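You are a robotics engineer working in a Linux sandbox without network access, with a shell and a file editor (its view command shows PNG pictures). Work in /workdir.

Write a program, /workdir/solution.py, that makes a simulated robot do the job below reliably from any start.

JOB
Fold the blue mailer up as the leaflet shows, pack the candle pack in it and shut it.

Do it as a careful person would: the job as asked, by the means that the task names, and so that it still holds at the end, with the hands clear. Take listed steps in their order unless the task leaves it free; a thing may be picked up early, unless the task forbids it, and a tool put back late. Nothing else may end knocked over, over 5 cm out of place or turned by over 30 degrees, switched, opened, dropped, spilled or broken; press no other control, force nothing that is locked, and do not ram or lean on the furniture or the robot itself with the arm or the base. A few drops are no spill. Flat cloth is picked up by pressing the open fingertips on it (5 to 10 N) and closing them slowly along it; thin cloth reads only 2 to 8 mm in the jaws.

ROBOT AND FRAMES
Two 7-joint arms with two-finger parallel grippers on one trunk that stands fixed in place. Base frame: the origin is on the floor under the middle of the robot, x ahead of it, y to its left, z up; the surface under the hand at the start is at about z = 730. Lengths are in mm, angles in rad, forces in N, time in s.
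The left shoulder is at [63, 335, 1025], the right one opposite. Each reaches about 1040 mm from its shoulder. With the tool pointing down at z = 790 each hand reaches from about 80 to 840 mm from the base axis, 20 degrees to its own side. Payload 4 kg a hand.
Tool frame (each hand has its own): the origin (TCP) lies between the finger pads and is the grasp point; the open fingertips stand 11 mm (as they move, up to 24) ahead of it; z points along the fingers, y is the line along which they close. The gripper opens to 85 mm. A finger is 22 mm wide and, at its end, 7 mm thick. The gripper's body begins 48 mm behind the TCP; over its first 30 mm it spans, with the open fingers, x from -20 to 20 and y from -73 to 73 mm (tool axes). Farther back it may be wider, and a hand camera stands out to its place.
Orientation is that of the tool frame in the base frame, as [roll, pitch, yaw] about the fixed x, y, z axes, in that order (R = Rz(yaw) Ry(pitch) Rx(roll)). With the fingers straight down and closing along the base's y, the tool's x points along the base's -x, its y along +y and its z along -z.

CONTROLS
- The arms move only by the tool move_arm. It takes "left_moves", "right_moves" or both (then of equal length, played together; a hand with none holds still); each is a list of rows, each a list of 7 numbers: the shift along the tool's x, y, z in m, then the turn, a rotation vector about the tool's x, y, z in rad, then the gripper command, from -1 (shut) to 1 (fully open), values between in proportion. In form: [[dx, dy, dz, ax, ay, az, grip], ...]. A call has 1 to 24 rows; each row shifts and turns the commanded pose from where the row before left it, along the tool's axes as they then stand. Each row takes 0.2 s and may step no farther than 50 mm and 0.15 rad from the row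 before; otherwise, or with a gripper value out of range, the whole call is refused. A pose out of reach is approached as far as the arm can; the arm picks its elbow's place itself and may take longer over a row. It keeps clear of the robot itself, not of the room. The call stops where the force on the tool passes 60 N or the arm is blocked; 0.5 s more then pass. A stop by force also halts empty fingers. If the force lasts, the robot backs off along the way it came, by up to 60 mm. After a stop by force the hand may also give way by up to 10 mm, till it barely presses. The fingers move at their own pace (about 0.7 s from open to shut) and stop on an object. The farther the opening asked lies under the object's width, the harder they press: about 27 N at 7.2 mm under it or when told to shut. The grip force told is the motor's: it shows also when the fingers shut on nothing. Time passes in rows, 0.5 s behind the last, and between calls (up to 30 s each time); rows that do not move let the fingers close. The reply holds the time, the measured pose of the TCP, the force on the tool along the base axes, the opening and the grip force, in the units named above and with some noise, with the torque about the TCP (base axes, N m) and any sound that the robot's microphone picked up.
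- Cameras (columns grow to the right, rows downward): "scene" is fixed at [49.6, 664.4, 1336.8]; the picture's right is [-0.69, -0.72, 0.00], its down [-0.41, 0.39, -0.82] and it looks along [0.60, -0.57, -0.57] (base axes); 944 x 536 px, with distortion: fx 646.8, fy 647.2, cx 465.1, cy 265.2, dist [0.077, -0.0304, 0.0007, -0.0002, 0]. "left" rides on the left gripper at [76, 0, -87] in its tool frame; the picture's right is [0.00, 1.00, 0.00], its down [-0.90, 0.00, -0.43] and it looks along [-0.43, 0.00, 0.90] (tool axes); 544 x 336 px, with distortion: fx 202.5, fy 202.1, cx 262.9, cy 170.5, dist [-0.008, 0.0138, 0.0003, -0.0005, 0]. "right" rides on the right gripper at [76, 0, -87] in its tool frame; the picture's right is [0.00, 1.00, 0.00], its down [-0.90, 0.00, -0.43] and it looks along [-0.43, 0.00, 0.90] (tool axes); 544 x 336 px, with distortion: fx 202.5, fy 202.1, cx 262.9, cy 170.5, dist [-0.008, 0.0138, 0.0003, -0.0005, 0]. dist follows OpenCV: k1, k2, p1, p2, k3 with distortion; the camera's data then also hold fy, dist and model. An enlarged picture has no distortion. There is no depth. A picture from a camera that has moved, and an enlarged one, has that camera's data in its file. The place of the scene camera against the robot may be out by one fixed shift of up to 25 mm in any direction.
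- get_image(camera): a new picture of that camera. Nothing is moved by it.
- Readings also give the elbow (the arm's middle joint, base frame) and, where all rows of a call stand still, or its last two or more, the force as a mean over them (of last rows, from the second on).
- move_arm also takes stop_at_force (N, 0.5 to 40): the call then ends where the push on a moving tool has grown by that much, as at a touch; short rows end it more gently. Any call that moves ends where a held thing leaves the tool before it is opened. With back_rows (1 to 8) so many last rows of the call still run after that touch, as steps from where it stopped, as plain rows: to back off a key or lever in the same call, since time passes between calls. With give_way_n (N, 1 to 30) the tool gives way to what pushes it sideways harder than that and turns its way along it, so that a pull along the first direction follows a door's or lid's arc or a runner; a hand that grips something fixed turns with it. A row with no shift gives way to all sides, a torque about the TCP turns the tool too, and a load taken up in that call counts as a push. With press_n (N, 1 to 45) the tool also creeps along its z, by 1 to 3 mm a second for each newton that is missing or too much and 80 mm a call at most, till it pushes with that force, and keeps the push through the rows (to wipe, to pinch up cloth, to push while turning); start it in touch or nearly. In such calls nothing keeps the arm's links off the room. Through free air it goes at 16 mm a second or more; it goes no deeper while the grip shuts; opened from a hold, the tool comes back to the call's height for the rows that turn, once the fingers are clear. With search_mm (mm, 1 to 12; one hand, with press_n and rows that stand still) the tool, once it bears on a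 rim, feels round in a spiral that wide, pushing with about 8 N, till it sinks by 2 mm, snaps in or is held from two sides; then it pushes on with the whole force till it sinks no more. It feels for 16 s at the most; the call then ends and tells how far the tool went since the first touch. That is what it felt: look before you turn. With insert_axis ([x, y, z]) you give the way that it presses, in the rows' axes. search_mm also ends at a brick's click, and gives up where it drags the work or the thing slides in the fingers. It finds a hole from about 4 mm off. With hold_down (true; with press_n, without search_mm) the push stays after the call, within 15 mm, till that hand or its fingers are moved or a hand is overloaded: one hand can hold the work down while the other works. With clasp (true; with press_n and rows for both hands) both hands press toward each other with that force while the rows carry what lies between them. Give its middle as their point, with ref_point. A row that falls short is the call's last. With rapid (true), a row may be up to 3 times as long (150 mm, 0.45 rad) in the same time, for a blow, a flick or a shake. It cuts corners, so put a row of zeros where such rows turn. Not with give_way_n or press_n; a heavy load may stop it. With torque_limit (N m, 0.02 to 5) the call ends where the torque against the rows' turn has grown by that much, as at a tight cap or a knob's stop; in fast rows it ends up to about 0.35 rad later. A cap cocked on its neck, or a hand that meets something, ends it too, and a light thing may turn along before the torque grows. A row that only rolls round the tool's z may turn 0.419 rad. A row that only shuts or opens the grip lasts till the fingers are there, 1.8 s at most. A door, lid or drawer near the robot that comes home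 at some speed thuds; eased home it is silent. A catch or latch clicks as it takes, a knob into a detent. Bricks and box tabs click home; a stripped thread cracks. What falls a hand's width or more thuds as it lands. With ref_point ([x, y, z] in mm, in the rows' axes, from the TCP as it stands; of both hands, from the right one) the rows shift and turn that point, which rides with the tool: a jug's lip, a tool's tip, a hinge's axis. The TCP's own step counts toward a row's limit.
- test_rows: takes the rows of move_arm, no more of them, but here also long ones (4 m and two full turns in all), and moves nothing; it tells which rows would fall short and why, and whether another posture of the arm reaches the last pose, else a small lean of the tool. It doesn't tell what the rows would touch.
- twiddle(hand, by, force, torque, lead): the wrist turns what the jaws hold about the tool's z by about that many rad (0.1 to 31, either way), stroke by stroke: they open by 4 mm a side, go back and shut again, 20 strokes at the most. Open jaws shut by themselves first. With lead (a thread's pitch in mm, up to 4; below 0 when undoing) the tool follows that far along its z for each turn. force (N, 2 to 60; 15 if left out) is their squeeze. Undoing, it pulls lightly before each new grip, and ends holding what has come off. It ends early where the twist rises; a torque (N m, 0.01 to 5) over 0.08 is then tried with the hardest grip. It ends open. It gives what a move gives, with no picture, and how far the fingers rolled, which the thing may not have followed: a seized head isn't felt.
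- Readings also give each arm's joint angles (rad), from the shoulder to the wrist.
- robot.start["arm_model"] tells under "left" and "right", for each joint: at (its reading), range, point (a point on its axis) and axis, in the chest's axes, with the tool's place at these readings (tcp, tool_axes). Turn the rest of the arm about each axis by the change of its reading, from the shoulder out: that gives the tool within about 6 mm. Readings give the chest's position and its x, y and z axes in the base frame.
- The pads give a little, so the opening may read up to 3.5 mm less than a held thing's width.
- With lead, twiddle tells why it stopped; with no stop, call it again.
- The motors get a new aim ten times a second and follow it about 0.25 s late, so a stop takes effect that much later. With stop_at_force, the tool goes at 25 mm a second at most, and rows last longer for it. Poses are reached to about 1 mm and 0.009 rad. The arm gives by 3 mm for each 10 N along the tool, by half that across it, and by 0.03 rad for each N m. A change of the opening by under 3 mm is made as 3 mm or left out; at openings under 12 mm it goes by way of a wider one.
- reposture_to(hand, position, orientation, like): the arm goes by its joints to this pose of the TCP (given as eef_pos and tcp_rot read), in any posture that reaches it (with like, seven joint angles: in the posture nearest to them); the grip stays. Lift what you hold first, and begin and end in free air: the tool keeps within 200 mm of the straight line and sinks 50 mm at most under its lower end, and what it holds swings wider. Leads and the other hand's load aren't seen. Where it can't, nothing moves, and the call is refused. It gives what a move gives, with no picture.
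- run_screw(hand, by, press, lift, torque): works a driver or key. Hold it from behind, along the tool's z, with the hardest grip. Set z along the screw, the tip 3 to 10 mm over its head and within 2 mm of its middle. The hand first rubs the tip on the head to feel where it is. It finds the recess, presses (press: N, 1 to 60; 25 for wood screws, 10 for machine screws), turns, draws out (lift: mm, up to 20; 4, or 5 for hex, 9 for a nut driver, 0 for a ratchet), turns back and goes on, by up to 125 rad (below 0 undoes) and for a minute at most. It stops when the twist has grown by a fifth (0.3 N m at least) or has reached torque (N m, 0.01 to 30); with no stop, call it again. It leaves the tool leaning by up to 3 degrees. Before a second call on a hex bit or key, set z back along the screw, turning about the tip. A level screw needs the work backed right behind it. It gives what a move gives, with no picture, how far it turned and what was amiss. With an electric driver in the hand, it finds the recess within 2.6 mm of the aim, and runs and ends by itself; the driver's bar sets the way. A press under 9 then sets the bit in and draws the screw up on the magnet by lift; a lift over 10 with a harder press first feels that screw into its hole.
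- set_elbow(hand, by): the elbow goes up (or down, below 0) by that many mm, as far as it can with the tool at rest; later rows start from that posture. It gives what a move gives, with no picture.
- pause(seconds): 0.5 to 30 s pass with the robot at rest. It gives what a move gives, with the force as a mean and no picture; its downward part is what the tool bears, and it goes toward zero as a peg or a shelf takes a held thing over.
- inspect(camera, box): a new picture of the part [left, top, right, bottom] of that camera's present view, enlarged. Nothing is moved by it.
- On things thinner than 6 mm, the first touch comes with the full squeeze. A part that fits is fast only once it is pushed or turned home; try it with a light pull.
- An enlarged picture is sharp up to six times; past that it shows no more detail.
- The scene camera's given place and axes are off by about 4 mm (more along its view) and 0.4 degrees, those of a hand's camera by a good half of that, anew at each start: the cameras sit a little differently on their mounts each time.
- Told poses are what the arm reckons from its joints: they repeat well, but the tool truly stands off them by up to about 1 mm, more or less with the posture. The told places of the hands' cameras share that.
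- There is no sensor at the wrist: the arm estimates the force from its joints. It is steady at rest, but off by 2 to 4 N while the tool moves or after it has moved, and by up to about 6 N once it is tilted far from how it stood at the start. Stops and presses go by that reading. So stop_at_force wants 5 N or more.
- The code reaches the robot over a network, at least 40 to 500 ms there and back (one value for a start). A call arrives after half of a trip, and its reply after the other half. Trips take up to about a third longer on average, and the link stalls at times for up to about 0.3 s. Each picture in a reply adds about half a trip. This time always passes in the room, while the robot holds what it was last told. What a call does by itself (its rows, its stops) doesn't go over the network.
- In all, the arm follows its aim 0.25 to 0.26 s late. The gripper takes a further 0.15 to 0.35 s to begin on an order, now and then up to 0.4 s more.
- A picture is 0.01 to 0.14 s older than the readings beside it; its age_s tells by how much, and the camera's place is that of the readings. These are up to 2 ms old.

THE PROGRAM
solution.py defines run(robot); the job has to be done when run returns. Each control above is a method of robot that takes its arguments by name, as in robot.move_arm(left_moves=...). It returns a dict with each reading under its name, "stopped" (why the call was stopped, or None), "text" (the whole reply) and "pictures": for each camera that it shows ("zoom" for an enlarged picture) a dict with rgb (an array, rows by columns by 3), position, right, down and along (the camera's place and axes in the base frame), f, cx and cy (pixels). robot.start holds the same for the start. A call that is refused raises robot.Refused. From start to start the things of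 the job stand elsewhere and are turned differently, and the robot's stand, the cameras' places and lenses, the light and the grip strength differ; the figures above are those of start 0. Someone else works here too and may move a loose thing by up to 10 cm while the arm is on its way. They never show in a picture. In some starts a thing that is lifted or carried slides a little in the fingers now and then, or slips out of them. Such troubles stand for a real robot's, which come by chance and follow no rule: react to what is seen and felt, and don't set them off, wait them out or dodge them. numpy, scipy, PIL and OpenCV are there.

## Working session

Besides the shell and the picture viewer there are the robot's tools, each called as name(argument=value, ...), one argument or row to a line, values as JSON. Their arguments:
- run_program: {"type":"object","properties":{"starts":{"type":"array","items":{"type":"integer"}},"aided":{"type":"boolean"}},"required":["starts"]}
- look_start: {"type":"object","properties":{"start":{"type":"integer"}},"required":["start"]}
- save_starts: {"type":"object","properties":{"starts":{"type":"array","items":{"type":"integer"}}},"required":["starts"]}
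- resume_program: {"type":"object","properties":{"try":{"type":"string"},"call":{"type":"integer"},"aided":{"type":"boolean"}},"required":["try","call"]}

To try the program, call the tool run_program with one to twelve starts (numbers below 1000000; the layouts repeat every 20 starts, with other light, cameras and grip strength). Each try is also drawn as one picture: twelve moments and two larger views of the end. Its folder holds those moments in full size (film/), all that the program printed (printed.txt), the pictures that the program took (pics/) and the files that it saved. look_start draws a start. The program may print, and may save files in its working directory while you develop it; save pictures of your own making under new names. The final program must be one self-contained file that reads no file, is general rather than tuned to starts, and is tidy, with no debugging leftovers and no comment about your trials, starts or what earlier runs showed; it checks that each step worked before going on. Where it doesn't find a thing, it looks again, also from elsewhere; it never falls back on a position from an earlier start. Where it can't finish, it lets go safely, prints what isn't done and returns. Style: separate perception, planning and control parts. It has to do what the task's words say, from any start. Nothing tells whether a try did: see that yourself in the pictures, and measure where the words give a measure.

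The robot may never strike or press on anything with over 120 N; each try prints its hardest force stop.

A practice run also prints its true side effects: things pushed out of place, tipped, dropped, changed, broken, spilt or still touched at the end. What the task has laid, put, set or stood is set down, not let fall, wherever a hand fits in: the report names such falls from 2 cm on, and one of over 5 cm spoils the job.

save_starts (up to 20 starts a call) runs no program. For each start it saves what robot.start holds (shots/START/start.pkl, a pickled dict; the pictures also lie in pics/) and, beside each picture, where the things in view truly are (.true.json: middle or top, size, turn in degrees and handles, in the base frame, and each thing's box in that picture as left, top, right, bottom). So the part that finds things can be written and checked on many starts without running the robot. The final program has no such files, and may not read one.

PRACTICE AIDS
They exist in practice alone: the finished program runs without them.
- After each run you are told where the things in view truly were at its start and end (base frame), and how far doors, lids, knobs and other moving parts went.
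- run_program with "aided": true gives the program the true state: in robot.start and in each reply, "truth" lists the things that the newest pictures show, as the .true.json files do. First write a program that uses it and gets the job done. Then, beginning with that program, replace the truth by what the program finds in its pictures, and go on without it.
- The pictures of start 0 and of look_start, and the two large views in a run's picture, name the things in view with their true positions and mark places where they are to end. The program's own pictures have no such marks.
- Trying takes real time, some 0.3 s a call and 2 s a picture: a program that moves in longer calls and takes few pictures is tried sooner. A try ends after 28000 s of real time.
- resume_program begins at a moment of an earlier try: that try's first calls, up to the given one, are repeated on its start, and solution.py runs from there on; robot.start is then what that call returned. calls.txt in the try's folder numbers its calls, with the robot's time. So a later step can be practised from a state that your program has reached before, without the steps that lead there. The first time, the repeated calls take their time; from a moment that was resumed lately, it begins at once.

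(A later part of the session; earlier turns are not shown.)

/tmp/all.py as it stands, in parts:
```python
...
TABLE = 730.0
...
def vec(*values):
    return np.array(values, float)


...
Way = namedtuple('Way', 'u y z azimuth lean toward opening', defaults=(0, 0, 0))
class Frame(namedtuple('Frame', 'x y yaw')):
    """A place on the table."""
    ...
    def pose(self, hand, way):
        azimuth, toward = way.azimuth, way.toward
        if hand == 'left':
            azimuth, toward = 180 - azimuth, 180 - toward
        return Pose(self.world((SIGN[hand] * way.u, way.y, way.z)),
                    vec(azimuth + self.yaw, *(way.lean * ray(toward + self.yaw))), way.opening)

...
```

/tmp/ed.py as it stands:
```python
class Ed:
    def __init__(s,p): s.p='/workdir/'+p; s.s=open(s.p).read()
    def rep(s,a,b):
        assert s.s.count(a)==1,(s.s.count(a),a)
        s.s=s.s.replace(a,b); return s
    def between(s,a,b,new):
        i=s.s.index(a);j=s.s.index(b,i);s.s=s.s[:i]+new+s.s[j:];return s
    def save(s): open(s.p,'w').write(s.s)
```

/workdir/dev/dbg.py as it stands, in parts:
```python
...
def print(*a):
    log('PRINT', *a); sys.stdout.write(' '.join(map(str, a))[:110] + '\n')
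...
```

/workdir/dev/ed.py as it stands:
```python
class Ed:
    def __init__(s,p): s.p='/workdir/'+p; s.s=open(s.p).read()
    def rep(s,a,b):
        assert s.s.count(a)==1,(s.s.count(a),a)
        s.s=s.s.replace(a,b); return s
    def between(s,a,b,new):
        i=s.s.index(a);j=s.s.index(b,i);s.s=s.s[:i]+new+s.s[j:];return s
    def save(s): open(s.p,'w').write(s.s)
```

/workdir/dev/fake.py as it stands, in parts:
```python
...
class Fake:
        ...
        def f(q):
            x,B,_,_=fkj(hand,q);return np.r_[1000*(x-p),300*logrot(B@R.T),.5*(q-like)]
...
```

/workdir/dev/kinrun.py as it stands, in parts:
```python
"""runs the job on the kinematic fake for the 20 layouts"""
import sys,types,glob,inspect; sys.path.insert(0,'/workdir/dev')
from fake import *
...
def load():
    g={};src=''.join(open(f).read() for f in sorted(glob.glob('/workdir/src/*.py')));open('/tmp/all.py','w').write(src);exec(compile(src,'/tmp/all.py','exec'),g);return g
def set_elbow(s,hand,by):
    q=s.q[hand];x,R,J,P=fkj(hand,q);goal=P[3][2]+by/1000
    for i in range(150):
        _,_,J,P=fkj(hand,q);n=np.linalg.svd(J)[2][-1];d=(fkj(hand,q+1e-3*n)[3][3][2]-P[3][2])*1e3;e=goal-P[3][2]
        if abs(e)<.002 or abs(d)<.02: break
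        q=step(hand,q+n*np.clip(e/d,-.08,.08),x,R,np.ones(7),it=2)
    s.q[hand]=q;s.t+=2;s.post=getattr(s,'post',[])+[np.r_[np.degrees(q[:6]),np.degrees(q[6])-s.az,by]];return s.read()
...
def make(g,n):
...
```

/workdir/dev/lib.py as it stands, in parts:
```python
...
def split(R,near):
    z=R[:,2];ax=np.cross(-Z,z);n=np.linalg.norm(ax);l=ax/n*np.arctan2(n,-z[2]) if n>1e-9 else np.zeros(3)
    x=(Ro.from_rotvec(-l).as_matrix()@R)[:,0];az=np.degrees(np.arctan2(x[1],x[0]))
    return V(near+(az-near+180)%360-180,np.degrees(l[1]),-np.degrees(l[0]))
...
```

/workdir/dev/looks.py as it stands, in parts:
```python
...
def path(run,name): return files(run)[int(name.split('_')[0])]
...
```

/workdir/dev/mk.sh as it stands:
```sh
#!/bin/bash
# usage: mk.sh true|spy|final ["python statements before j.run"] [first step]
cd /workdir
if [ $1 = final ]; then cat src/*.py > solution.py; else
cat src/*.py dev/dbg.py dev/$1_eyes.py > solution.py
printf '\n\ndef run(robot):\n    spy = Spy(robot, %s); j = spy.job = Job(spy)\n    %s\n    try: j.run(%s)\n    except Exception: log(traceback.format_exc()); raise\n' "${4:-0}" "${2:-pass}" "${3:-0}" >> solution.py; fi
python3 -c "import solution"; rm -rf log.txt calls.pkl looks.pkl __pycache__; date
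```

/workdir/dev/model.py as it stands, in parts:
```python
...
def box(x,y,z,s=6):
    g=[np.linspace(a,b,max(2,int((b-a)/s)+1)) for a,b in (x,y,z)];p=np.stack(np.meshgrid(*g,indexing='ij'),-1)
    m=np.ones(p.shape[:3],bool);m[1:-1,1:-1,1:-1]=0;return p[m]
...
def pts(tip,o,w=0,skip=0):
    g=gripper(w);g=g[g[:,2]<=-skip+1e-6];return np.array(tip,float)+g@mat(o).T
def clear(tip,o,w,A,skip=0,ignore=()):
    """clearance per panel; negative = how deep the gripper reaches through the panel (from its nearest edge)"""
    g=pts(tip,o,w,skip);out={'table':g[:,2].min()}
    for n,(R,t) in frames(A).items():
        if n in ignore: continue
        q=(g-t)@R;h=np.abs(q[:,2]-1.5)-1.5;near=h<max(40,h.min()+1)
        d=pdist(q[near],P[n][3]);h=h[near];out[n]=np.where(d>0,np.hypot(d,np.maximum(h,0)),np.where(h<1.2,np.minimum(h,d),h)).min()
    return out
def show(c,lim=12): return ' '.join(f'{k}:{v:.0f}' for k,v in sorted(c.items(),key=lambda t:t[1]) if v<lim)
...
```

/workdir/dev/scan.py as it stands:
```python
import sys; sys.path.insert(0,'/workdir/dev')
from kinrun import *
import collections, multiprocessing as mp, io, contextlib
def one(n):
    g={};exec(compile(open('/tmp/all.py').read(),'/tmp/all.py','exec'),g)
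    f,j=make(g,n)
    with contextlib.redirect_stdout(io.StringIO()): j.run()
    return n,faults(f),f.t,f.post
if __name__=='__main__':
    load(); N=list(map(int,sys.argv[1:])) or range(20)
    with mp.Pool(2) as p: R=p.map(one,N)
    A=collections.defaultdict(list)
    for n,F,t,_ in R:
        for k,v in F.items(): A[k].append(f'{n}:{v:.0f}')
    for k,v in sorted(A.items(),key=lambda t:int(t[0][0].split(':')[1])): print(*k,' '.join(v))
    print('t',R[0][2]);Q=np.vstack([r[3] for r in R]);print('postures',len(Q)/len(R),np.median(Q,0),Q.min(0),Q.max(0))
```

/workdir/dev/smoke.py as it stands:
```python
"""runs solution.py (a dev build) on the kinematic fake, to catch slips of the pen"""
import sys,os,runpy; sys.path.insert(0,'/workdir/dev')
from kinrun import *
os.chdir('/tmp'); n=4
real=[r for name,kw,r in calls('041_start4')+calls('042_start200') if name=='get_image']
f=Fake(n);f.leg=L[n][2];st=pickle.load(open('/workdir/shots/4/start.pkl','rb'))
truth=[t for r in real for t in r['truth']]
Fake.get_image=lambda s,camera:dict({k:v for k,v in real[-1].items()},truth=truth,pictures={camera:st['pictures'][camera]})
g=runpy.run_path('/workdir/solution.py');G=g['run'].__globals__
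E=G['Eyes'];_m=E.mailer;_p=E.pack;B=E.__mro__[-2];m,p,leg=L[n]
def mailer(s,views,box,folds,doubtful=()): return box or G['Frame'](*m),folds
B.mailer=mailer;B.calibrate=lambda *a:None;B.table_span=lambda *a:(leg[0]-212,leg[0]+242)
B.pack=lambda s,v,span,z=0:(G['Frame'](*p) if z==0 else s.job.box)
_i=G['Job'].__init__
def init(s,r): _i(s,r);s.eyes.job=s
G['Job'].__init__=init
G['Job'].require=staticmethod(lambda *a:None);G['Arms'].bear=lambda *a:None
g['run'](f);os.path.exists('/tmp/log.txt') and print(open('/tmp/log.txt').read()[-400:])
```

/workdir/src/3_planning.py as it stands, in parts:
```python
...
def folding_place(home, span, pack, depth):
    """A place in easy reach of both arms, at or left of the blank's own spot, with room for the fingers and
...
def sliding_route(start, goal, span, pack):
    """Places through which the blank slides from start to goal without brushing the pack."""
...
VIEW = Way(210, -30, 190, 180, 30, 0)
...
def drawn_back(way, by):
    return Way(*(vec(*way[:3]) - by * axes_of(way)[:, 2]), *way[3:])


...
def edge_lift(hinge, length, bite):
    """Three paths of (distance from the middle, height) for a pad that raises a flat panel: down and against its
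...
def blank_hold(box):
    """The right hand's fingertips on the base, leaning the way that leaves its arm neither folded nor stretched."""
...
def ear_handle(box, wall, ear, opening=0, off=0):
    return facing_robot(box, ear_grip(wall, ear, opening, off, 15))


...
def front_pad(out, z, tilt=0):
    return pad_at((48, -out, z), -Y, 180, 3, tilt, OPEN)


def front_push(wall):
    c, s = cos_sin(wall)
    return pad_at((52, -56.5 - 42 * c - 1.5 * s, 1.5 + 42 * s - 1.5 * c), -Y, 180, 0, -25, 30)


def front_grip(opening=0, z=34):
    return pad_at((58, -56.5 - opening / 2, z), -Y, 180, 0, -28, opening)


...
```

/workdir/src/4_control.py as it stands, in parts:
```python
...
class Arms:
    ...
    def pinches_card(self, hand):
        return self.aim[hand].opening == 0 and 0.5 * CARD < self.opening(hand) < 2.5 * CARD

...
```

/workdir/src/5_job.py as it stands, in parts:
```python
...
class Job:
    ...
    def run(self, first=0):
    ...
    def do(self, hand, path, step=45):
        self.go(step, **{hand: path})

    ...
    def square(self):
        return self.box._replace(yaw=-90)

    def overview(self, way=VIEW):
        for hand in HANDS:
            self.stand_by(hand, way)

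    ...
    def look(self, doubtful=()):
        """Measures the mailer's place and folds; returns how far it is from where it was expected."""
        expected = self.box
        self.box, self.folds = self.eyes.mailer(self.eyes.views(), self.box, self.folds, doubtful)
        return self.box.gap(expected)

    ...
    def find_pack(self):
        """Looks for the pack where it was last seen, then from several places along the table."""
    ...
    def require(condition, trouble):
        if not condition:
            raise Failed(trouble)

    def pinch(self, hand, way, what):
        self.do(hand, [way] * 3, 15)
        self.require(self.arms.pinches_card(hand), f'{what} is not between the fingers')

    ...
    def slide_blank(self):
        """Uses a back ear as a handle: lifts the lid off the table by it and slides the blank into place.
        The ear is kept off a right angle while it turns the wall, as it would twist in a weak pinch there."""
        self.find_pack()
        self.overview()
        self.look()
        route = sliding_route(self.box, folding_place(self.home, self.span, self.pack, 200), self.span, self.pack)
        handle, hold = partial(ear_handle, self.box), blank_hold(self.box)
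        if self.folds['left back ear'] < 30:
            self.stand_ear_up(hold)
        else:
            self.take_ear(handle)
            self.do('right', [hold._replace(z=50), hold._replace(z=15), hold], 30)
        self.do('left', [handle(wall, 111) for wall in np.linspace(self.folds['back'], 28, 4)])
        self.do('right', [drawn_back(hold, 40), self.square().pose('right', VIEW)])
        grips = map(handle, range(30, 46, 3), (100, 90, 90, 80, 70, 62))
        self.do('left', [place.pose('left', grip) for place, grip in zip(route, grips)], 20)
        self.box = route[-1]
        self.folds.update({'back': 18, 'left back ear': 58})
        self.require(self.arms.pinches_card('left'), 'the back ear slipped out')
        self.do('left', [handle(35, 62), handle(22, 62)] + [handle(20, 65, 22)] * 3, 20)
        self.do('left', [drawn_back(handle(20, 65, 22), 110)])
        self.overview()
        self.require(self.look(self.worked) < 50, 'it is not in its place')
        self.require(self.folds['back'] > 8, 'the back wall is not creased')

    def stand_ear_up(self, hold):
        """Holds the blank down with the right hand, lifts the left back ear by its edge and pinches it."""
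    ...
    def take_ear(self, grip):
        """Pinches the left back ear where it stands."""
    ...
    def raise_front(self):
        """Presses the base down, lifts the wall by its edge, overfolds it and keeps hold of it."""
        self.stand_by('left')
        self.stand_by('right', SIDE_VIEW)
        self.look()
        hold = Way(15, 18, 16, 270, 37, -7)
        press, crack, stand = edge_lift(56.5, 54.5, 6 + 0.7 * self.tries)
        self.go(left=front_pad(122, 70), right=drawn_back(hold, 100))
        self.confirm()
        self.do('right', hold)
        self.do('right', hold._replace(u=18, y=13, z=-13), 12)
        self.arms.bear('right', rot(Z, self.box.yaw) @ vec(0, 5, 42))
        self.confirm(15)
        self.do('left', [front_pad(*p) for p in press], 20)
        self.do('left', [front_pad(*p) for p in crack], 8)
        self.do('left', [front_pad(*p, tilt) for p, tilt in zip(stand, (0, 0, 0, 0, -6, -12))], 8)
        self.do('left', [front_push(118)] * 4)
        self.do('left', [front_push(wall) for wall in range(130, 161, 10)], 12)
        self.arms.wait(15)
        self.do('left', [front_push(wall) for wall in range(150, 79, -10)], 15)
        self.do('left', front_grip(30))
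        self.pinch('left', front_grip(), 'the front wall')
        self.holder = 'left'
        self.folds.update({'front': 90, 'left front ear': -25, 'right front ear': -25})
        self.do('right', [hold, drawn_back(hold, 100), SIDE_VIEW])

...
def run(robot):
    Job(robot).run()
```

View /tmp/a.jpg

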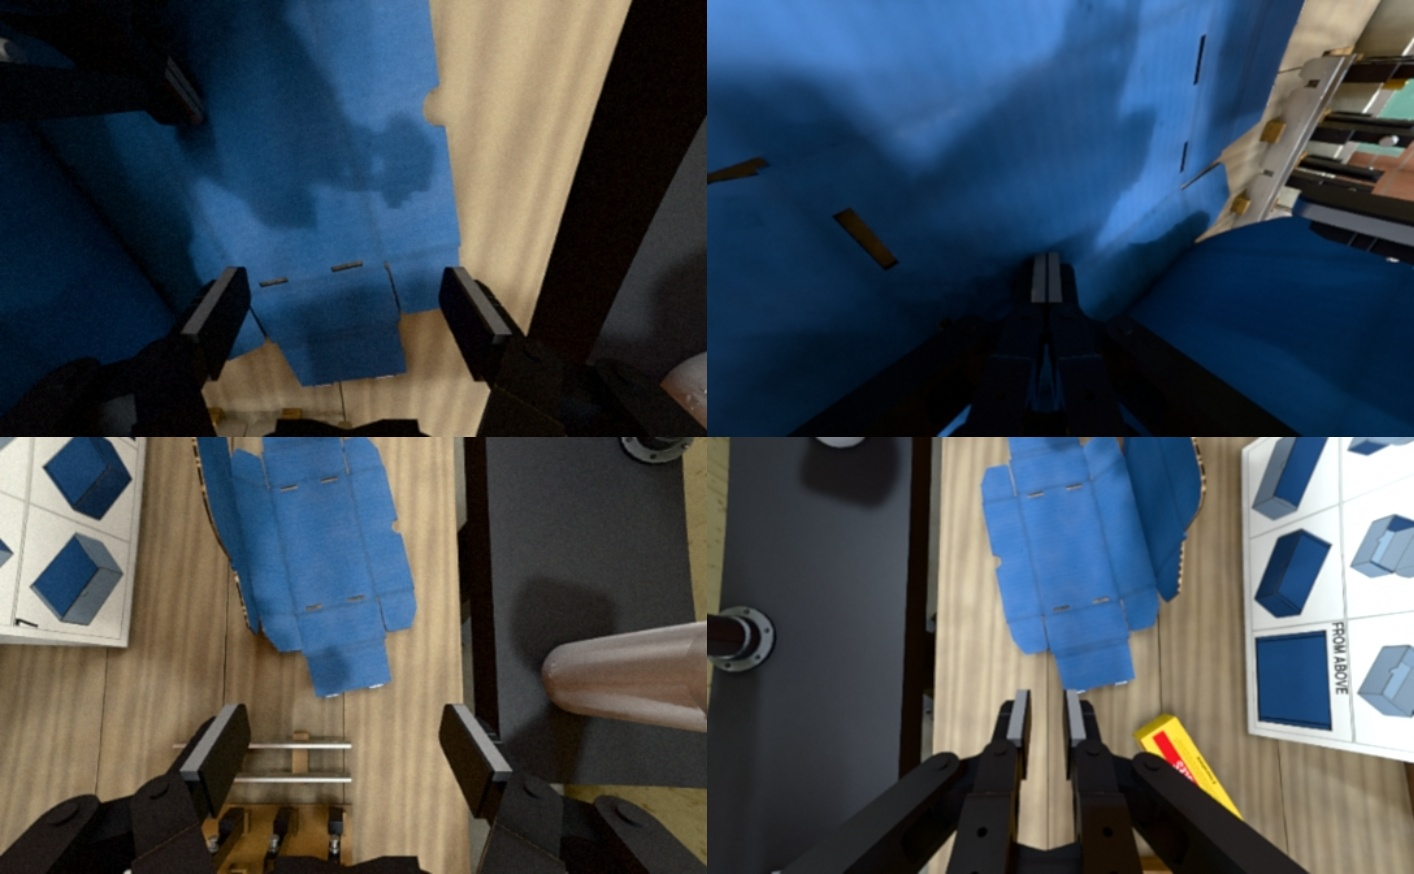

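```bash
cd /workdir && cat > dev/c1.py <<'E'
import sys; sys.path.insert(0,'/workdir/dev')
import model as M, numpy as np
from kinrun import load
from scipy.spatial import cKDTree
g=load(); globals().update(g)
B=Frame(0,0,0)
def P(hand,way,box=B,w=None):
    p=box.pose(hand,way); return M.pts(p.tip-vec(0,0,TABLE),p.turn,round(p.opening if w is None else w))
def gap(l,r,box=B): return cKDTree(P('left',l,box)).query(P('right',r,box))[0].min()
def clr(hand,way,A,**k):
    p=B.pose(hand,way); return M.clear(p.tip-vec(0,0,TABLE),p.turn,round(p.opening),A,**k)
E
cat > /tmp/x.py <<'E'
import sys; sys.path.insert(0,'/workdir/dev')
from c1 import *
for toward in (-7,-12,-17):
  for y in (18,12,6):
    hold=Way(15,y,16,270,37,toward); low=hold._replace(u=16,y=y-1,z=5)
    out=[]
    for bw,lid in ((86,0),(89,0),(89,4),(92,4)):
        c=[clr('right',w,dict(bw=bw,lid=lid,rbe=-13),ignore=('base',),skip=10) for w in (drawn_back(hold,100),drawn_back(hold,60),drawn_back(hold,30),hold,low)]
        out.append(min((v,k) for d in c for k,v in d.items() if k in('lid','rlw','tf','bw','rbe')))
    press,crack,stand=edge_lift(56.5,54.5,6)
    Ls=[front_pad(122,70)]+[front_pad(*p) for p in press+crack]+[front_pad(*p,t) for p,t in zip(stand,(0,0,0,0,-6,-12))]+[front_push(w) for w in (118,130,145,160,120,80)]+[front_grip(30)]
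    print(toward,y,[f'{v:.0f}{k}' for v,k in out],'hands',np.array([gap(l,low) for l in Ls]).round().astype(int))
    print('    fw',[M.show(clr('right',low,dict(fw=f,rfe=-30,bw=80),ignore=('base','bw','lid','rlw'),skip=0),12) for f in (130,150,156)])
E
python3 /tmp/x.py; python3 - <<'E'
import cv2,numpy as np
ims=[cv2.imread(f'/workdir/runs/047_start1001/pics/{n}.png') for n in ('163_left','164_right','166_left','167_right')]
ims=[cv2.resize(i,None,fx=1.3,fy=1.3) for i in ims]
cv2.imwrite('/tmp/a.jpg',np.vstack([np.hstack(ims[:2]),np.hstack(ims[2:])]))
E
```

```text
-7 18 ['-25rlw', '-13rlw', '-24rlw', '-22rlw'] hands [26 22 16 15 15 19 22 22 22 22 22 16 16 21 22 23 33 44 63 60 57 54 62 70 78]
    fw ['table:0', 'table:0 fw:4 rfe:11', 'table:0 fw:6 rfe:11']
-7 12 ['-14rlw', '-25rlw', '2rlw', '-24rlw'] hands [25 22 16 15 16 18 22 22 22 22 22 16 16 21 22 21 31 42 62 60 57 54 62 68 75]
    fw ['table:0 fw:8 rfe:8', 'fw:-1 table:0 rfe:5', 'table:0 fw:2 rfe:7']
-7 6 ['6rlw', '-13rlw', '-25rlw', '2rlw'] hands [25 23 16 16 15 19 20 20 20 22 22 16 16 20 18 18 29 42 62 60 57 54 62 66 72]
    fw ['table:0 fw:2 rfe:4', 'fw:-3 table:0 rfe:1', 'fw:-2 table:0 rfe:3']
-12 18 ['-14rlw', '-25rlw', '-23rlw', '-24rlw'] hands [25 19 15 14 14 19 19 20 20 19 19 16 15 19 20 19 30 41 63 60 57 54 62 68 78]
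    fw ['table:-0 rfe:9 fw:10', 'table:-0 fw:2 rfe:8', 'table:-0 fw:4 rfe:9']
-12 12 ['7rlw', '-13rlw', '-25rlw', '-13rlw'] hands [25 19 15 14 14 18 20 19 19 19 19 15 15 20 17 17 28 41 62 60 57 54 62 66 75]
    fw ['table:-0 rfe:5 fw:5', 'fw:-3 table:-0 rfe:3', 'table:-0 fw:0 rfe:4']
-12 6 ['13rlw', '7rlw', '4rlw', '-25rlw'] hands [25 19 16 14 15 13 15 14 16 19 19 15 16 15 13 13 27 41 62 60 57 54 62 65 72]
    fw ['fw:-2 table:-0 rfe:4', 'fw:-5 rfe:-1 table:-0', 'fw:-3 table:-0 rfe:2']
-17 18 ['7rlw', '1rlw', '-24rlw', '-25rlw'] hands [25 15 16 14 13 17 16 16 17 17 16 15 15 16 16 15 27 40 63 60 56 54 62 66 75]
    fw ['table:-1 rfe:6 fw:7', 'table:-1 fw:0 rfe:6', 'table:-1 fw:4 rfe:7']
-17 12 ['13rlw', '7rlw', '4rlw', '-24rlw'] hands [24 15 15 14 14 13 14 13 14 16 15 16 15 15 12 11 25 39 62 60 56 54 62 64 73]
    fw ['table:-1 fw:2 rfe:3', 'fw:-5 table:-1 rfe:1', 'fw:-2 table:-1 rfe:2']
-17 6 ['19rlw', '13rlw', '10rlw', '4lid'] hands [24 16 15 13 10 10  9 10 11 15 16 15 10 11 10  9 24 39 62 59 56 54 62 63 72]
    fw ['fw:-4 table:-1 rfe:2', 'fw:-7 rfe:-3 table:-1', 'fw:-4 table:-1 rfe:3']
```

View /tmp/a.jpg

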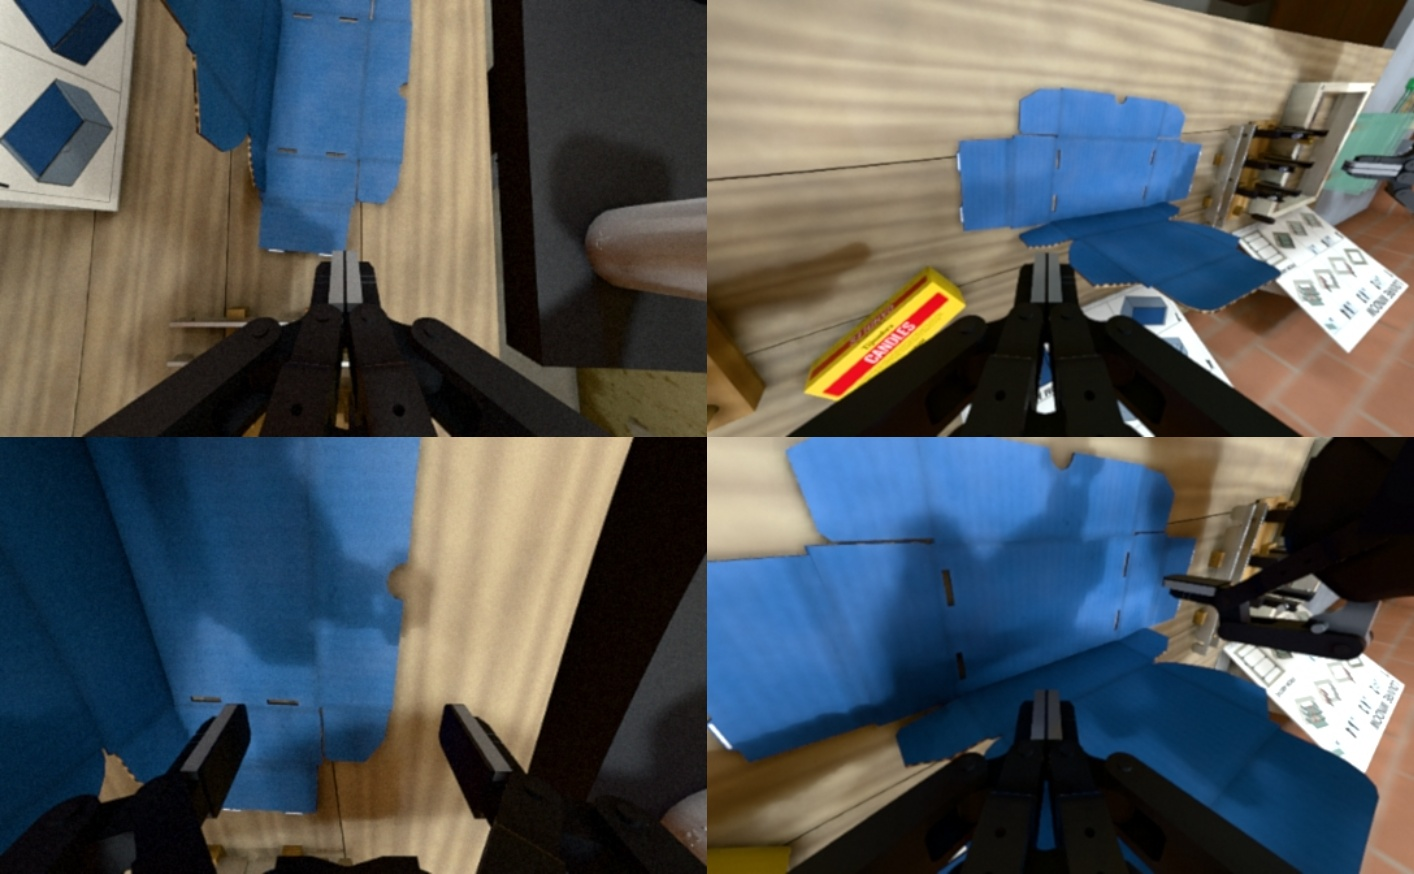

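```bash
cd /workdir && cat > /tmp/x.py <<'E'
import sys,pickle; sys.path.insert(0,'/workdir/dev')
from c1 import *
L=pickle.load(open('/workdir/dev/layouts.pkl','rb'))
for n in range(20):
    box=Frame(*L[n][0]); hold=blank_hold(box); h=hold._replace(z=8)
    print(n,np.array(box).round(),hold.toward,np.array([gap(ear_handle(box,w,e),h,box) for w,e in ((0,90),(14,111),(28,111),(15,90),(30,90),(40,90),(50,90),(40,80),(50,80),(50,70))]).round().astype(int))
E
python3 /tmp/x.py
```

```text
0 [ 413.  125. -102.] -70 [74 17  4 51 33 23 17 35 32 42]
1 [354.  77. -82.] -110 [36  3  3 13  4  2  3 11  8 33]
2 [374. -99. -76.] -10 [ 89  47  35  83  83  78  74  88  85 101]
3 [426.  18.   6.] -100 [28  2  1 16  2  1  3 13 17 33]
4 [478. 100. -66.] -90 [55  4  1 32 11  8  2 19 19 29]
5 [389.  23. -71.] -10 [ 89  47  35  83  83  78  74  88  85 101]
6 [347.  83. -77.] -110 [36  3  3 13  4  2  3 11  8 33]
7 [472. 178. -68.] -60 [83 26  2 62 43 33 26 45 42 52]
8 [402. 126. -71.] -20 [95 52 26 88 78 69 65 79 77 92]
9 [481. 173. -90.] -40 [101  42   8  80  60  51  47  63  60  74]
10 [415.  37. -75.] -10 [ 89  47  35  83  83  78  74  88  85 101]
11 [432. 143. -58.] -90 [55  4  1 32 11  8  2 19 19 29]
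12 [ 456.  127. -124.] -40 [101  42   8  80  60  51  47  63  60  74]
13 [381. 143. -96.] -70 [74 17  4 51 33 23 17 35 32 42]
14 [345.  44. -81.] -110 [36  3  3 13  4  2  3 11  8 33]
15 [474. 124. -74.] -50 [92 34  5 71 51 43 36 55 52 64]
16 [391. 165. -96.] -60 [83 26  2 62 43 33 26 45 42 52]
17 [427. 119. -90.] -80 [65  8  1 40 21 13 14 26 23 33]
18 [355. 127. -79.] -90 [55  4  1 32 11  8  2 19 19 29]
19 [505. 204.   8.] -110 [24  1  2  5  3  1  2  8  7 32]
```

```bash
cd /workdir && cat > /tmp/x.py <<'E'
import sys,pickle; sys.path.insert(0,'/workdir/dev')
from c1 import *
L=pickle.load(open('/workdir/dev/layouts.pkl','rb'))
for n in (1,3,4,19):
    box=Frame(*L[n][0]); hold=blank_hold(box); h=hold._replace(z=8)
    for e in (80,75,72,68):
        print(n,e,np.array([gap(ear_handle(box,w,e),h,box) for w in (0,10,20,30,40,45)]).round().astype(int),
          'leave',np.array([gap(ear_handle(box,32,e),drawn_back(h,b),box) for b in (0,20,40,80)]).round().astype(int))
E
python3 /tmp/x.py
cd dev && python3 - <<'E'
from ed import Ed
Ed('src/5_job.py').between('''        """Uses a back ear as a handle''','''        self.do('left', [drawn_back(handle(20''','''        """Uses a back ear as a handle: lifts the lid off the table by it and slides the blank into place.
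        The wall is only bent further while the base is held or the ear slants, or it would twist in a weak pinch."""
        self.find_pack()
        self.overview()
        self.look()
        route = sliding_route(self.box, folding_place(self.home, self.span, self.pack, 200), self.span, self.pack)
        handle, hold = partial(ear_handle, self.box), blank_hold(self.box)
        if self.folds['left back ear'] < 30:
            self.stand_ear_up(hold)
        else:
            self.take_ear(handle)
            self.do('right', [hold._replace(z=50), hold._replace(z=15), hold], 30)
        self.do('left', [handle(wall, 72) for wall in (*np.linspace(self.folds['back'], 45, 6), 32)])
        self.do('right', [drawn_back(hold, 40), self.square().pose('right', VIEW)])
        grips = map(handle, (32, 32, 32, 32, 36, 46), (80, 85, 80, 72, 62, 58))
        self.do('left', [place.pose('left', grip) for place, grip in zip(route, grips)], 20)
        self.box = route[-1]
        self.folds.update({'back': 20, 'left back ear': 58})
        self.require(self.arms.pinches_card('left'), 'the back ear slipped out')
        self.do('left', [handle(36, 58), handle(28, 58)] + [handle(27, 60, 24)] * 3, 20)
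''').rep("drawn_back(handle(20, 65, 22), 110)","drawn_back(handle(27, 60, 24), 110)").rep("self.folds['back'] > 8,","self.folds['back'] > 13,").rep('''        hold = Way(15, 18, 16, 270, 37, -7)
''','''        hold, beside = Way(15, 18, 16, 270, 37, -7), Way(15, 0, 18, 270, 37, -12)
''').rep("right=drawn_back(hold, 100))","right=drawn_back(beside, 100))").rep("""        self.do('right', hold)
        self.do('right', hold._replace(u=18""","""        self.do('right', [beside, hold])
        self.do('right', hold._replace(u=18""").save()
E
cd .. && python3 dev/scan.py
```

```text
1 80 [52 35 18 14 11  7] leave [14 27 27 25]
1 75 [57 36 21 18 19 21] leave [17 30 41 41]
1 72 [59 39 25 23 24 27] leave [22 31 46 51]
1 68 [62 44 33 30 31 34] leave [29 36 49 66]
3 80 [55 45 27 15 13 14] leave [15 15 16 29]
3 75 [68 48 29 20 17 20] leave [20 32 34 43]
3 72 [71 50 32 24 21 24] leave [24 36 45 54]
3 68 [73 54 37 31 28 31] leave [31 40 55 69]
4 80 [73 56 39 23 19 17] leave [21 38 45 52]
4 75 [80 60 41 26 22 20] leave [24 41 58 69]
4 72 [82 62 43 29 26 24] leave [28 43 61 80]
4 68 [85 66 47 36 32 31] leave [35 47 64 93]
19 80 [43 32 18  3  8  8] leave [ 4  3  1 15]
19 75 [54 36 21 18 19 20] leave [17 18 19 24]
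19 72 [59 39 25 23 24 27] leave [22 28 29 34]
19 68 [62 44 33 30 31 34] leave [29 36 42 49]
survey:1046 l q6+ 19:1
slide_blank:1065 l q4+ 1:14 3:6 5:6 6:18 7:2 8:13 10:3 11:12 13:3 14:13 16:0 18:18 19:6
slide_blank:1065 l q6+ 3:8 6:1 19:6
slide_blank:1068 l q6+ 3:2
slide_blank:1068 l q4+ 6:2
slide_blank:1068 l q2 19:1
slide_blank:1068 l elz 19:1
stand_ear_up:1085 r elzR 5:2
take_ear:1097 l leaf 18:6
take_ear:1099 l leaf 18:8
take_ear:1100 l leaf 18:8
turn_ears:1154 r elzR 1:2 8:8 9:5 11:11 12:2 16:2 18:13 19:18
turn_ears:1154 l leaf 1:18 14:1
turn_ears:1154 l q6+ 8:0
turn_ears:1154 r leaf 14:1
turn_ears:1155 r leg 0:10 2:0 7:8
turn_ears:1155 r elzR 0:5 1:4 3:3 4:3 6:2 7:6 8:10 9:11 11:12 12:8 13:6 15:5 16:9 17:4 18:14 19:19
turn_ears:1155 l leaf 1:6
crease_side:1190 r leg 0:2
crease_side:1191 r leg 0:6 2:5
straighten_back:1213 l q4- 2:1
tuck_side:1222 r leg 0:0
bring_pack:1259 r leg 2:20 8:14 12:3 13:15
bring_pack:1264 r leg 2:20 8:14 12:3 13:15
bring_pack:1264 r leaf 14:6
crease_flap:1288 r q5 0:24 1:25 2:25 3:25 4:25 5:26 6:25 7:20 8:23 9:20 10:25 11:22 12:23 13:22 14:25 15:24 16:20 17:24 18:23 19:20
crease_flap:1290 r q5 0:13 1:15 2:14 3:15 4:14 5:15 6:15 7:10 8:13 9:10 10:14 11:12 12:13 13:12 14:14 15:13 16:11 17:14 18:12 19:10
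enter_wings:1336 l q4+ 7:3 9:3 11:0 13:0 16:3 18:1 19:3
meet_flap:1344 l q4+ 7:3 9:2 11:0 13:0 16:2 18:1 19:3
enter_flap:1353 r leg 0:5 7:5 12:4
enter_flap:1353 r leaf 1:10 14:10 18:10
enter_flap:1356 r leaf 1:10 14:10 18:10
t 514.7999999999997
postures 20.1 [ -44.   70. -102.   99.   51.   82.  -45.   29.] [ -79.   61. -118.   38.   36.   31. -174. -168.] [  8.  85. -58. 131.  91. 108.  41. 174.]
```

```bash
cd /workdir/dev && python3 - <<'E'
from ed import Ed
Ed('src/5_job.py').rep("""[handle(wall, 72) for wall in (*np.linspace(self.folds['back'], 45, 6), 32)]""","""[handle(wall, 75) for wall in (*np.linspace(self.folds['back'], 32, 5), 28)]""").rep("(32, 32, 32, 32, 36, 46), (80, 85, 80, 72, 62, 58)","(28, 28, 28, 28, 32, 40), (80, 85, 80, 70, 60, 56)").rep("[handle(36, 58), handle(28, 58)] + [handle(27, 60, 24)] * 3","[handle(46, 55), handle(52, 55), handle(36, 57)] + [handle(34, 58, 24)] * 3").rep("drawn_back(handle(27, 60, 24), 110)","drawn_back(handle(34, 58, 24), 110)").save()
E
cd .. && python3 dev/scan.py | grep -E "slide|take_ear|stand_ear|raise"; grep -h -A12 "stand_ear_up:.*w[23]" runs/047_start216/log.txt | cut -c1-230 | head -14; grep -h "look slide_blank" runs/045*/log.txt | grep back= | cut -c1-150
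```

```text
slide_blank:1065 l q4+ 1:0 3:4 6:4 14:0 18:4 19:3
slide_blank:1065 l q6+ 3:1
slide_blank:1068 l q2 19:0
slide_blank:1072 l q2 0:1 1:3 3:1 6:3 7:1 8:4 9:2 11:3 12:1 13:3 14:1 16:3 17:1 18:6 19:8
slide_blank:1072 l elz 0:5 1:20 3:1 6:16 7:7 8:21 9:8 11:15 12:2 13:15 14:1 16:18 17:2 18:34 19:48
stand_ear_up:1085 r elzR 5:2
take_ear:1097 l leaf 18:6
take_ear:1099 l leaf 18:8
take_ear:1100 l leaf 18:8
[36] stand_ear_up:1091  t=64 L(93,80,23) F(0,-1,2) w2.8 q[-26,86,-91,90,73,99,-59,1063] -> lbe=90
[37] slide_blank:1065  t=66 L(86,68,29) F(3,2,-0) w3.2 q[-12,66,-71,117,86,84,-102,1201] -> bw=26 lbe=111
[38] slide_blank:1066  t=69 R(213,-6,190) F(0,-1,-1) q[-30,64,-103,120,63,58,-3,1215] -> bm=(0,0,2|0,1) bw=25 fw=1
[39] slide_blank:1068  t=71 L(117,137,32) F(-4,-2,4) w3.2 q[-59,81,-78,123,103,39,-56,1101] -> bm=(-15,76,2|1,0) bw=36 lbe=65
[40] slide_blank:1072  t=73 L(101,73,28) F(-1,-1,2) w22.0 q[-47,78,-81,98,65,59,-36,1115] -> bm=(-5,-20,2|-3,0) bw=14 lbe=62 lid=2 tf=2
[41] slide_blank:1073  t=75 L(146,67,128) F(-1,-0,1) w22.0 q[-53,72,-90,94,55,71,-30,1163] 
[42] slide_blank:1074 repo t=80 L(210,-30,190) F(-2,-1,2) w22.0 q[-66,81,-112,98,54,92,49,1094] 
[43] slide_blank:1074 set_ t=81 L(210,-30,190) F(-1,-1,1) w22.0 q[-68,77,-107,98,50,87,53,1127] 
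[44] slide_blank:1074  t=82 R(211,-30,189) F(3,-1,-1) q[-28,69,-101,105,62,65,10,1179] 
   look slide_blank:1075 [459.6 170.2 -92.5] moved [ -5.6 -20.4  -2.5] q0.79 3.2s back=15 lbe=62 err[-0.3 -0.1  0.2] 
[47] take_ear:1096 repo t=90 L(151,128,134) F(0,-1,1) w22.0 q[-19,69,-41,37,14,106,9,1181] 
[48] take_ear:1096 set_ t=92 L(151,128,134) F(-1,-0,2) w22.0 q[-23,76,-70,37,38,111,-1,1135] 
[49] take_ear:1097  t=93 L(126,101,80) F(-0,-1,2) w28.0 q[-27,78,-71,52,39,99,-7,1120] 
   look slide_blank:1061 [489.6  47.8 -90.3] moved [ 1.1 -0.4 -0.3] q0.80 2.2s back=16 lbe=54 err[ 0.5 -0.3  0. ] 
   look slide_blank:1061 [460.5 173.2 -95.3] moved [ 0.9  0.5 -0.3] q0.85 2.7s back=16 lbe=53 err[ 0.3  0.2 -0.1] 
   look slide_blank:1061 [483.7 143.1 -90.1] moved [-0.2 -6.3 -0.1] q0.86 2.9s back=22 lbe=53 err[-0.5  0.6 -0.1] 
   look slide_blank:1061 [489.2 121.5 -89.9] moved [ 0.4 -0.8  0.1] q0.91 2.3s back=16 lbe=54 err[-0.  -1.3 -0. ] 
   look slide_blank:1061 [448.  174.1 -95.4] moved [ -9.5 -32.   -5.4] q0.83 5.4s back=12 lbe=54 err[-0.2 -0.3  0.1] 
   look slide_blank:1061 [451.6 169.4 -93.7] moved [ -4.8 -28.4  -3.7] q0.81 2.2s back=12 lbe=55 err[-0.  -0.1  0.1] 
   look slide_blank:1061 [453.5 170.9 -94.7] moved [ -6.3 -26.5  -4.7] q0.79 2.9s back=13 lbe=56 err[-0.1 -0.2  0.1] 
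   look slide_blank:1061 [461.7 167.1 -91.8] moved [ -2.5 -18.3  -1.8] q0.79 2.8s back=15 lbe=57 err[ 0.1 -0.3  0. ] 
   look slide_blank:1061 [476.2 119.1 -90.9] moved [  0.1 -13.8  -0.9] q0.81 3.5s back=18 lbe=52 err[ 0.3  0.6 -0. ] 
   look slide_blank:1061 [490.   -9.4 -89.7] moved [ 0.2 -0.   0.3] q0.85 2.3s back=22 lbe=52 err[-0.8 -0.1 -0. ] 
   look slide_blank:1061 [487.8 137.8 -90.8] moved [-1.  -2.2 -0.8] q0.85 2.4s back=21 lbe=55 err[ 0.2  0.1 -0.1] 
   look slide_blank:1061 [467.8 165.3 -95.2] moved [ 1.  -2.1 -0.2] q0.84 2.7s back=19 lbe=53 err[-0.2 -0.6  0. ] 
   look slide_blank:1061 [486.3 157.5 -90.3] moved [ 0.8 -3.7 -0.3] q0.77 2.5s back=15 lbe=54 err[ 0.1 -0.2 -0. ] 
   look slide_blank:1061 [440.   45.9 -90.1] moved [  1.6 -10.   -0.1] q0.83 2.7s back=22 lbe=54 err[-0.  -0.3  0.1] 
   look slide_blank:1061 [439.4 204.1 -94.6] moved [ 0.5 -0.6  0.4] q0.90 2.2s back=16 lbe=55 err[-0.   0.4  0.1] 
```

```bash
cd /workdir/dev && python3 - <<'E'
from ed import Ed
Ed('src/5_job.py').rep("""        self.do('left', [handle(46, 55)""","""        self.arms.set_elbow('left')
        self.do('left', [handle(46, 55)""").rep("{'back': 20, 'left back ear': 58}","{'back': 20, 'left back ear': 54}").save()
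E
cd .. && python3 dev/scan.py | grep -E "slide|take_ear|stand_ear|raise"; cat > /tmp/x.py <<'E'
import sys; sys.path.insert(0,'/workdir/dev')
from kinrun import *
import io,contextlib
for n in (1,6,18,19,3):
    g=load();f,j=make(g,n)
    with contextlib.redirect_stdout(io.StringIO()): j.run()
    for tag,h,T,gap in f.rec:
        if tag.startswith('slide') and h=='left' and int(tag.split(':')[1])>1060: print(n,tag,T[0,:10],T[-1,:10],'q6min',T[:,5].min().round(),'elz',T[:,9].min().round())
E
python3 /tmp/x.py
```

```text
slide_blank:1065 l q4+ 1:0 3:4 6:4 14:0 18:4 19:3
slide_blank:1065 l q6+ 3:1
slide_blank:1068 l q2 19:0
slide_blank:1073 l q7 19:5
slide_blank:1074 l q7 19:11
stand_ear_up:1086 r elzR 5:2
take_ear:1098 l leaf 18:11
take_ear:1100 l leaf 1:0 14:0 18:12
take_ear:1101 l leaf 1:0 14:0 18:12
1 slide_blank:1065 [ -27.   95. -102.  104.   76.   97.  -86.  428.  532.  994.] [ -30.   92. -102.  136.  100.   91. -108.  418.  552. 1018.] q6min 90.0 elz 967.0
1 slide_blank:1068 [ -27.   89. -101.  132.   98.   93. -108.  430.  531. 1035.] [ -54.  109. -105.  123.  102.   74.  -48.  284.  661.  893.] q6min 74.0 elz 893.0
1 slide_blank:1073 [ -58.   79.  -73.  127.  111.   30.  -63.  273.  684. 1108.] [ -51.   72.  -71.  118.   79.   31.  -47.  302.  646. 1161.] q6min 26.0 elz 1063.0
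1 slide_blank:1074 [ -56.   70.  -76.  119.   72.   35.  -40.  272.  662. 1173.] [ -65.   68.  -87.  118.   60.   44.  -31.  214.  686. 1188.] q6min 35.0 elz 1173.0
6 slide_blank:1065 [ -30.   96. -103.  109.   77.   97.  -93.  417.  550.  986.] [ -29.   91. -102.  140.  100.   93. -117.  421.  546. 1022.] q6min 91.0 elz 958.0
6 slide_blank:1068 [ -28.   90. -102.  137.   99.   94. -116.  426.  537. 1029.] [ -48.  109. -107.  113.   98.   74.  -38.  316.  638.  896.] q6min 74.0 elz 896.0
6 slide_blank:1073 [ -51.   75.  -68.  118.   92.   22.  -43.  307.  652. 1137.] [ -45.   72.  -69.  108.   65.   32.  -29.  333.  621. 1160.] q6min 15.0 elz 1111.0
6 slide_blank:1074 [ -50.   71.  -74.  109.   61.   37.  -25.  308.  637. 1171.] [ -58.   68.  -83.  108.   53.   46.  -19.  258.  662. 1191.] q6min 37.0 elz 1171.0
18 slide_blank:1065 [ -35.   95. -103.  107.   75.   98.  -84.  396.  582.  992.] [ -39.   93. -104.  139.   98.   92. -104.  377.  607. 1010.] q6min 91.0 elz 965.0
18 slide_blank:1068 [ -36.   90. -102.  135.   97.   93. -104.  394.  586. 1028.] [ -58.  111. -109.  116.   93.   77.  -31.  256.  674.  882.] q6min 77.0 elz 882.0
18 slide_blank:1073 [ -63.   76.  -70.  120.   78.   24.  -23.  238.  697. 1129.] [ -56.   73.  -71.  112.   61.   35.  -20.  276.  668. 1154.] q6min 14.0 elz 1129.0
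18 slide_blank:1074 [ -60.   72.  -76.  111.   57.   40.  -16.  249.  680. 1164.] [ -68.   69.  -85.  109.   49.   50.  -10.  197.  695. 1183.] q6min 40.0 elz 1164.0
19 slide_blank:1065 [ -47.   99. -107.  135.   93.   94.   -2.  332.  646.  965.] [ -17.   85.  -94.  131.   89.  108.  -26.  457.  463. 1071.] q6min 94.0 elz 965.0
19 slide_blank:1068 [ -22.   85.  -96.  132.   91.  107.  -14.  444.  497. 1065.] [ -63.  112. -111.  115.   91.   81.  155.  226.  685.  870.] q6min 81.0 elz 870.0
19 slide_blank:1073 [ -69.   77.  -71.  119.   69.   26.  170.  200.  715. 1122.] [ -62.   74.  -72.  111.   59.   38.  167.  244.  689. 1145.] q6min 17.0 elz 1122.0
19 slide_blank:1074 [ -65.   73.  -77.  111.   55.   43.  170.  217.  698. 1156.] [ -72.   70.  -85.  108.   47.   53.  176.  168.  707. 1177.] q6min 43.0 elz 1156.0
3 slide_blank:1065 [  -8.   95. -104.  139.   99.   97.  -43.  474.  399.  998.] [  17.   85.  -93.  117.   84.  110.  -44.  465.  223. 1067.] q6min 97.0 elz 998.0
3 slide_blank:1068 [  14.   86.  -94.  118.   85.  110.  -39.  470.  244. 1064.] [ -54.  107. -104.  118.  103.   71.  131.  289.  663.  908.] q6min 71.0 elz 908.0
3 slide_blank:1073 [ -56.   79.  -72.  123.  111.   29.  114.  280.  678. 1113.] [ -50.   72.  -70.  113.   78.   31.  133.  306.  644. 1159.] q6min 25.0 elz 1069.0
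3 slide_blank:1074 [ -55.   71.  -75.  114.   72.   35.  138.  279.  659. 1171.] [ -63.   68.  -85.  114.   61.   44.  147.  223.  681. 1190.] q6min 35.0 elz 1171.0
```

```bash
cd /workdir/dev && python3 - <<'E'
from ed import Ed
Ed('src/5_job.py').rep("""        self.arms.set_elbow('left')
        self.do('left', [handle(46, 55)""","""        self.arms.set_elbow('left', 1000)
        self.do('left', [handle(46, 55)""").save()
E
cd .. && python3 dev/scan.py | grep -E "slide|take_ear|stand_ear|raise"; cat > /tmp/y.py <<'E'
import sys; sys.path.insert(0,'/workdir/dev')
from c1 import *
hold, beside = Way(15, 18, 16, 270, 37, -7), Way(15, 0, 18, 270, 37, -12)
print([round(gap(front_pad(122,70),drawn_back(beside,b))) for b in (100,75,50,25,0)])
for bw,lid in ((86,0),(89,0),(89,4),(92,4)):
    print(bw,lid,[M.show(clr('right',drawn_back(beside,b),dict(bw=bw,lid=lid,rbe=-13),ignore=('base','fw','rfe','row','rwt','riw'),skip=10),20) for b in (100,75,50,25,0)])
E
python3 /tmp/y.py; dev/mk.sh spy && python3 dev/smoke.py | tail -2
```

```text
slide_blank:1065 l q4+ 1:0 3:4 6:4 14:0 18:4 19:3
slide_blank:1065 l q6+ 3:1
slide_blank:1068 l q2 19:0
stand_ear_up:1086 r elzR 5:2
take_ear:1098 l leaf 18:11
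take_ear:1100 l leaf 1:0 14:0 18:12
take_ear:1101 l leaf 1:0 14:0 18:12
[40, 34, 33, 33, 18]
86 0 ['', '', '', '', 'rlw:19 lid:20']
89 0 ['', '', '', 'rlw:17 lid:18', 'rlw:13 lid:14']
89 4 ['', '', 'rlw:14', 'rlw:12 lid:12', 'rlw:10 lid:10']
92 4 ['', '', 'rlw:6 lid:16', 'lid:4 rlw:4 tf:16', 'lid:3 rlw:4 tf:17']
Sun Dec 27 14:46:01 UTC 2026
PRINT The mailer is folded, packed and shut.
```

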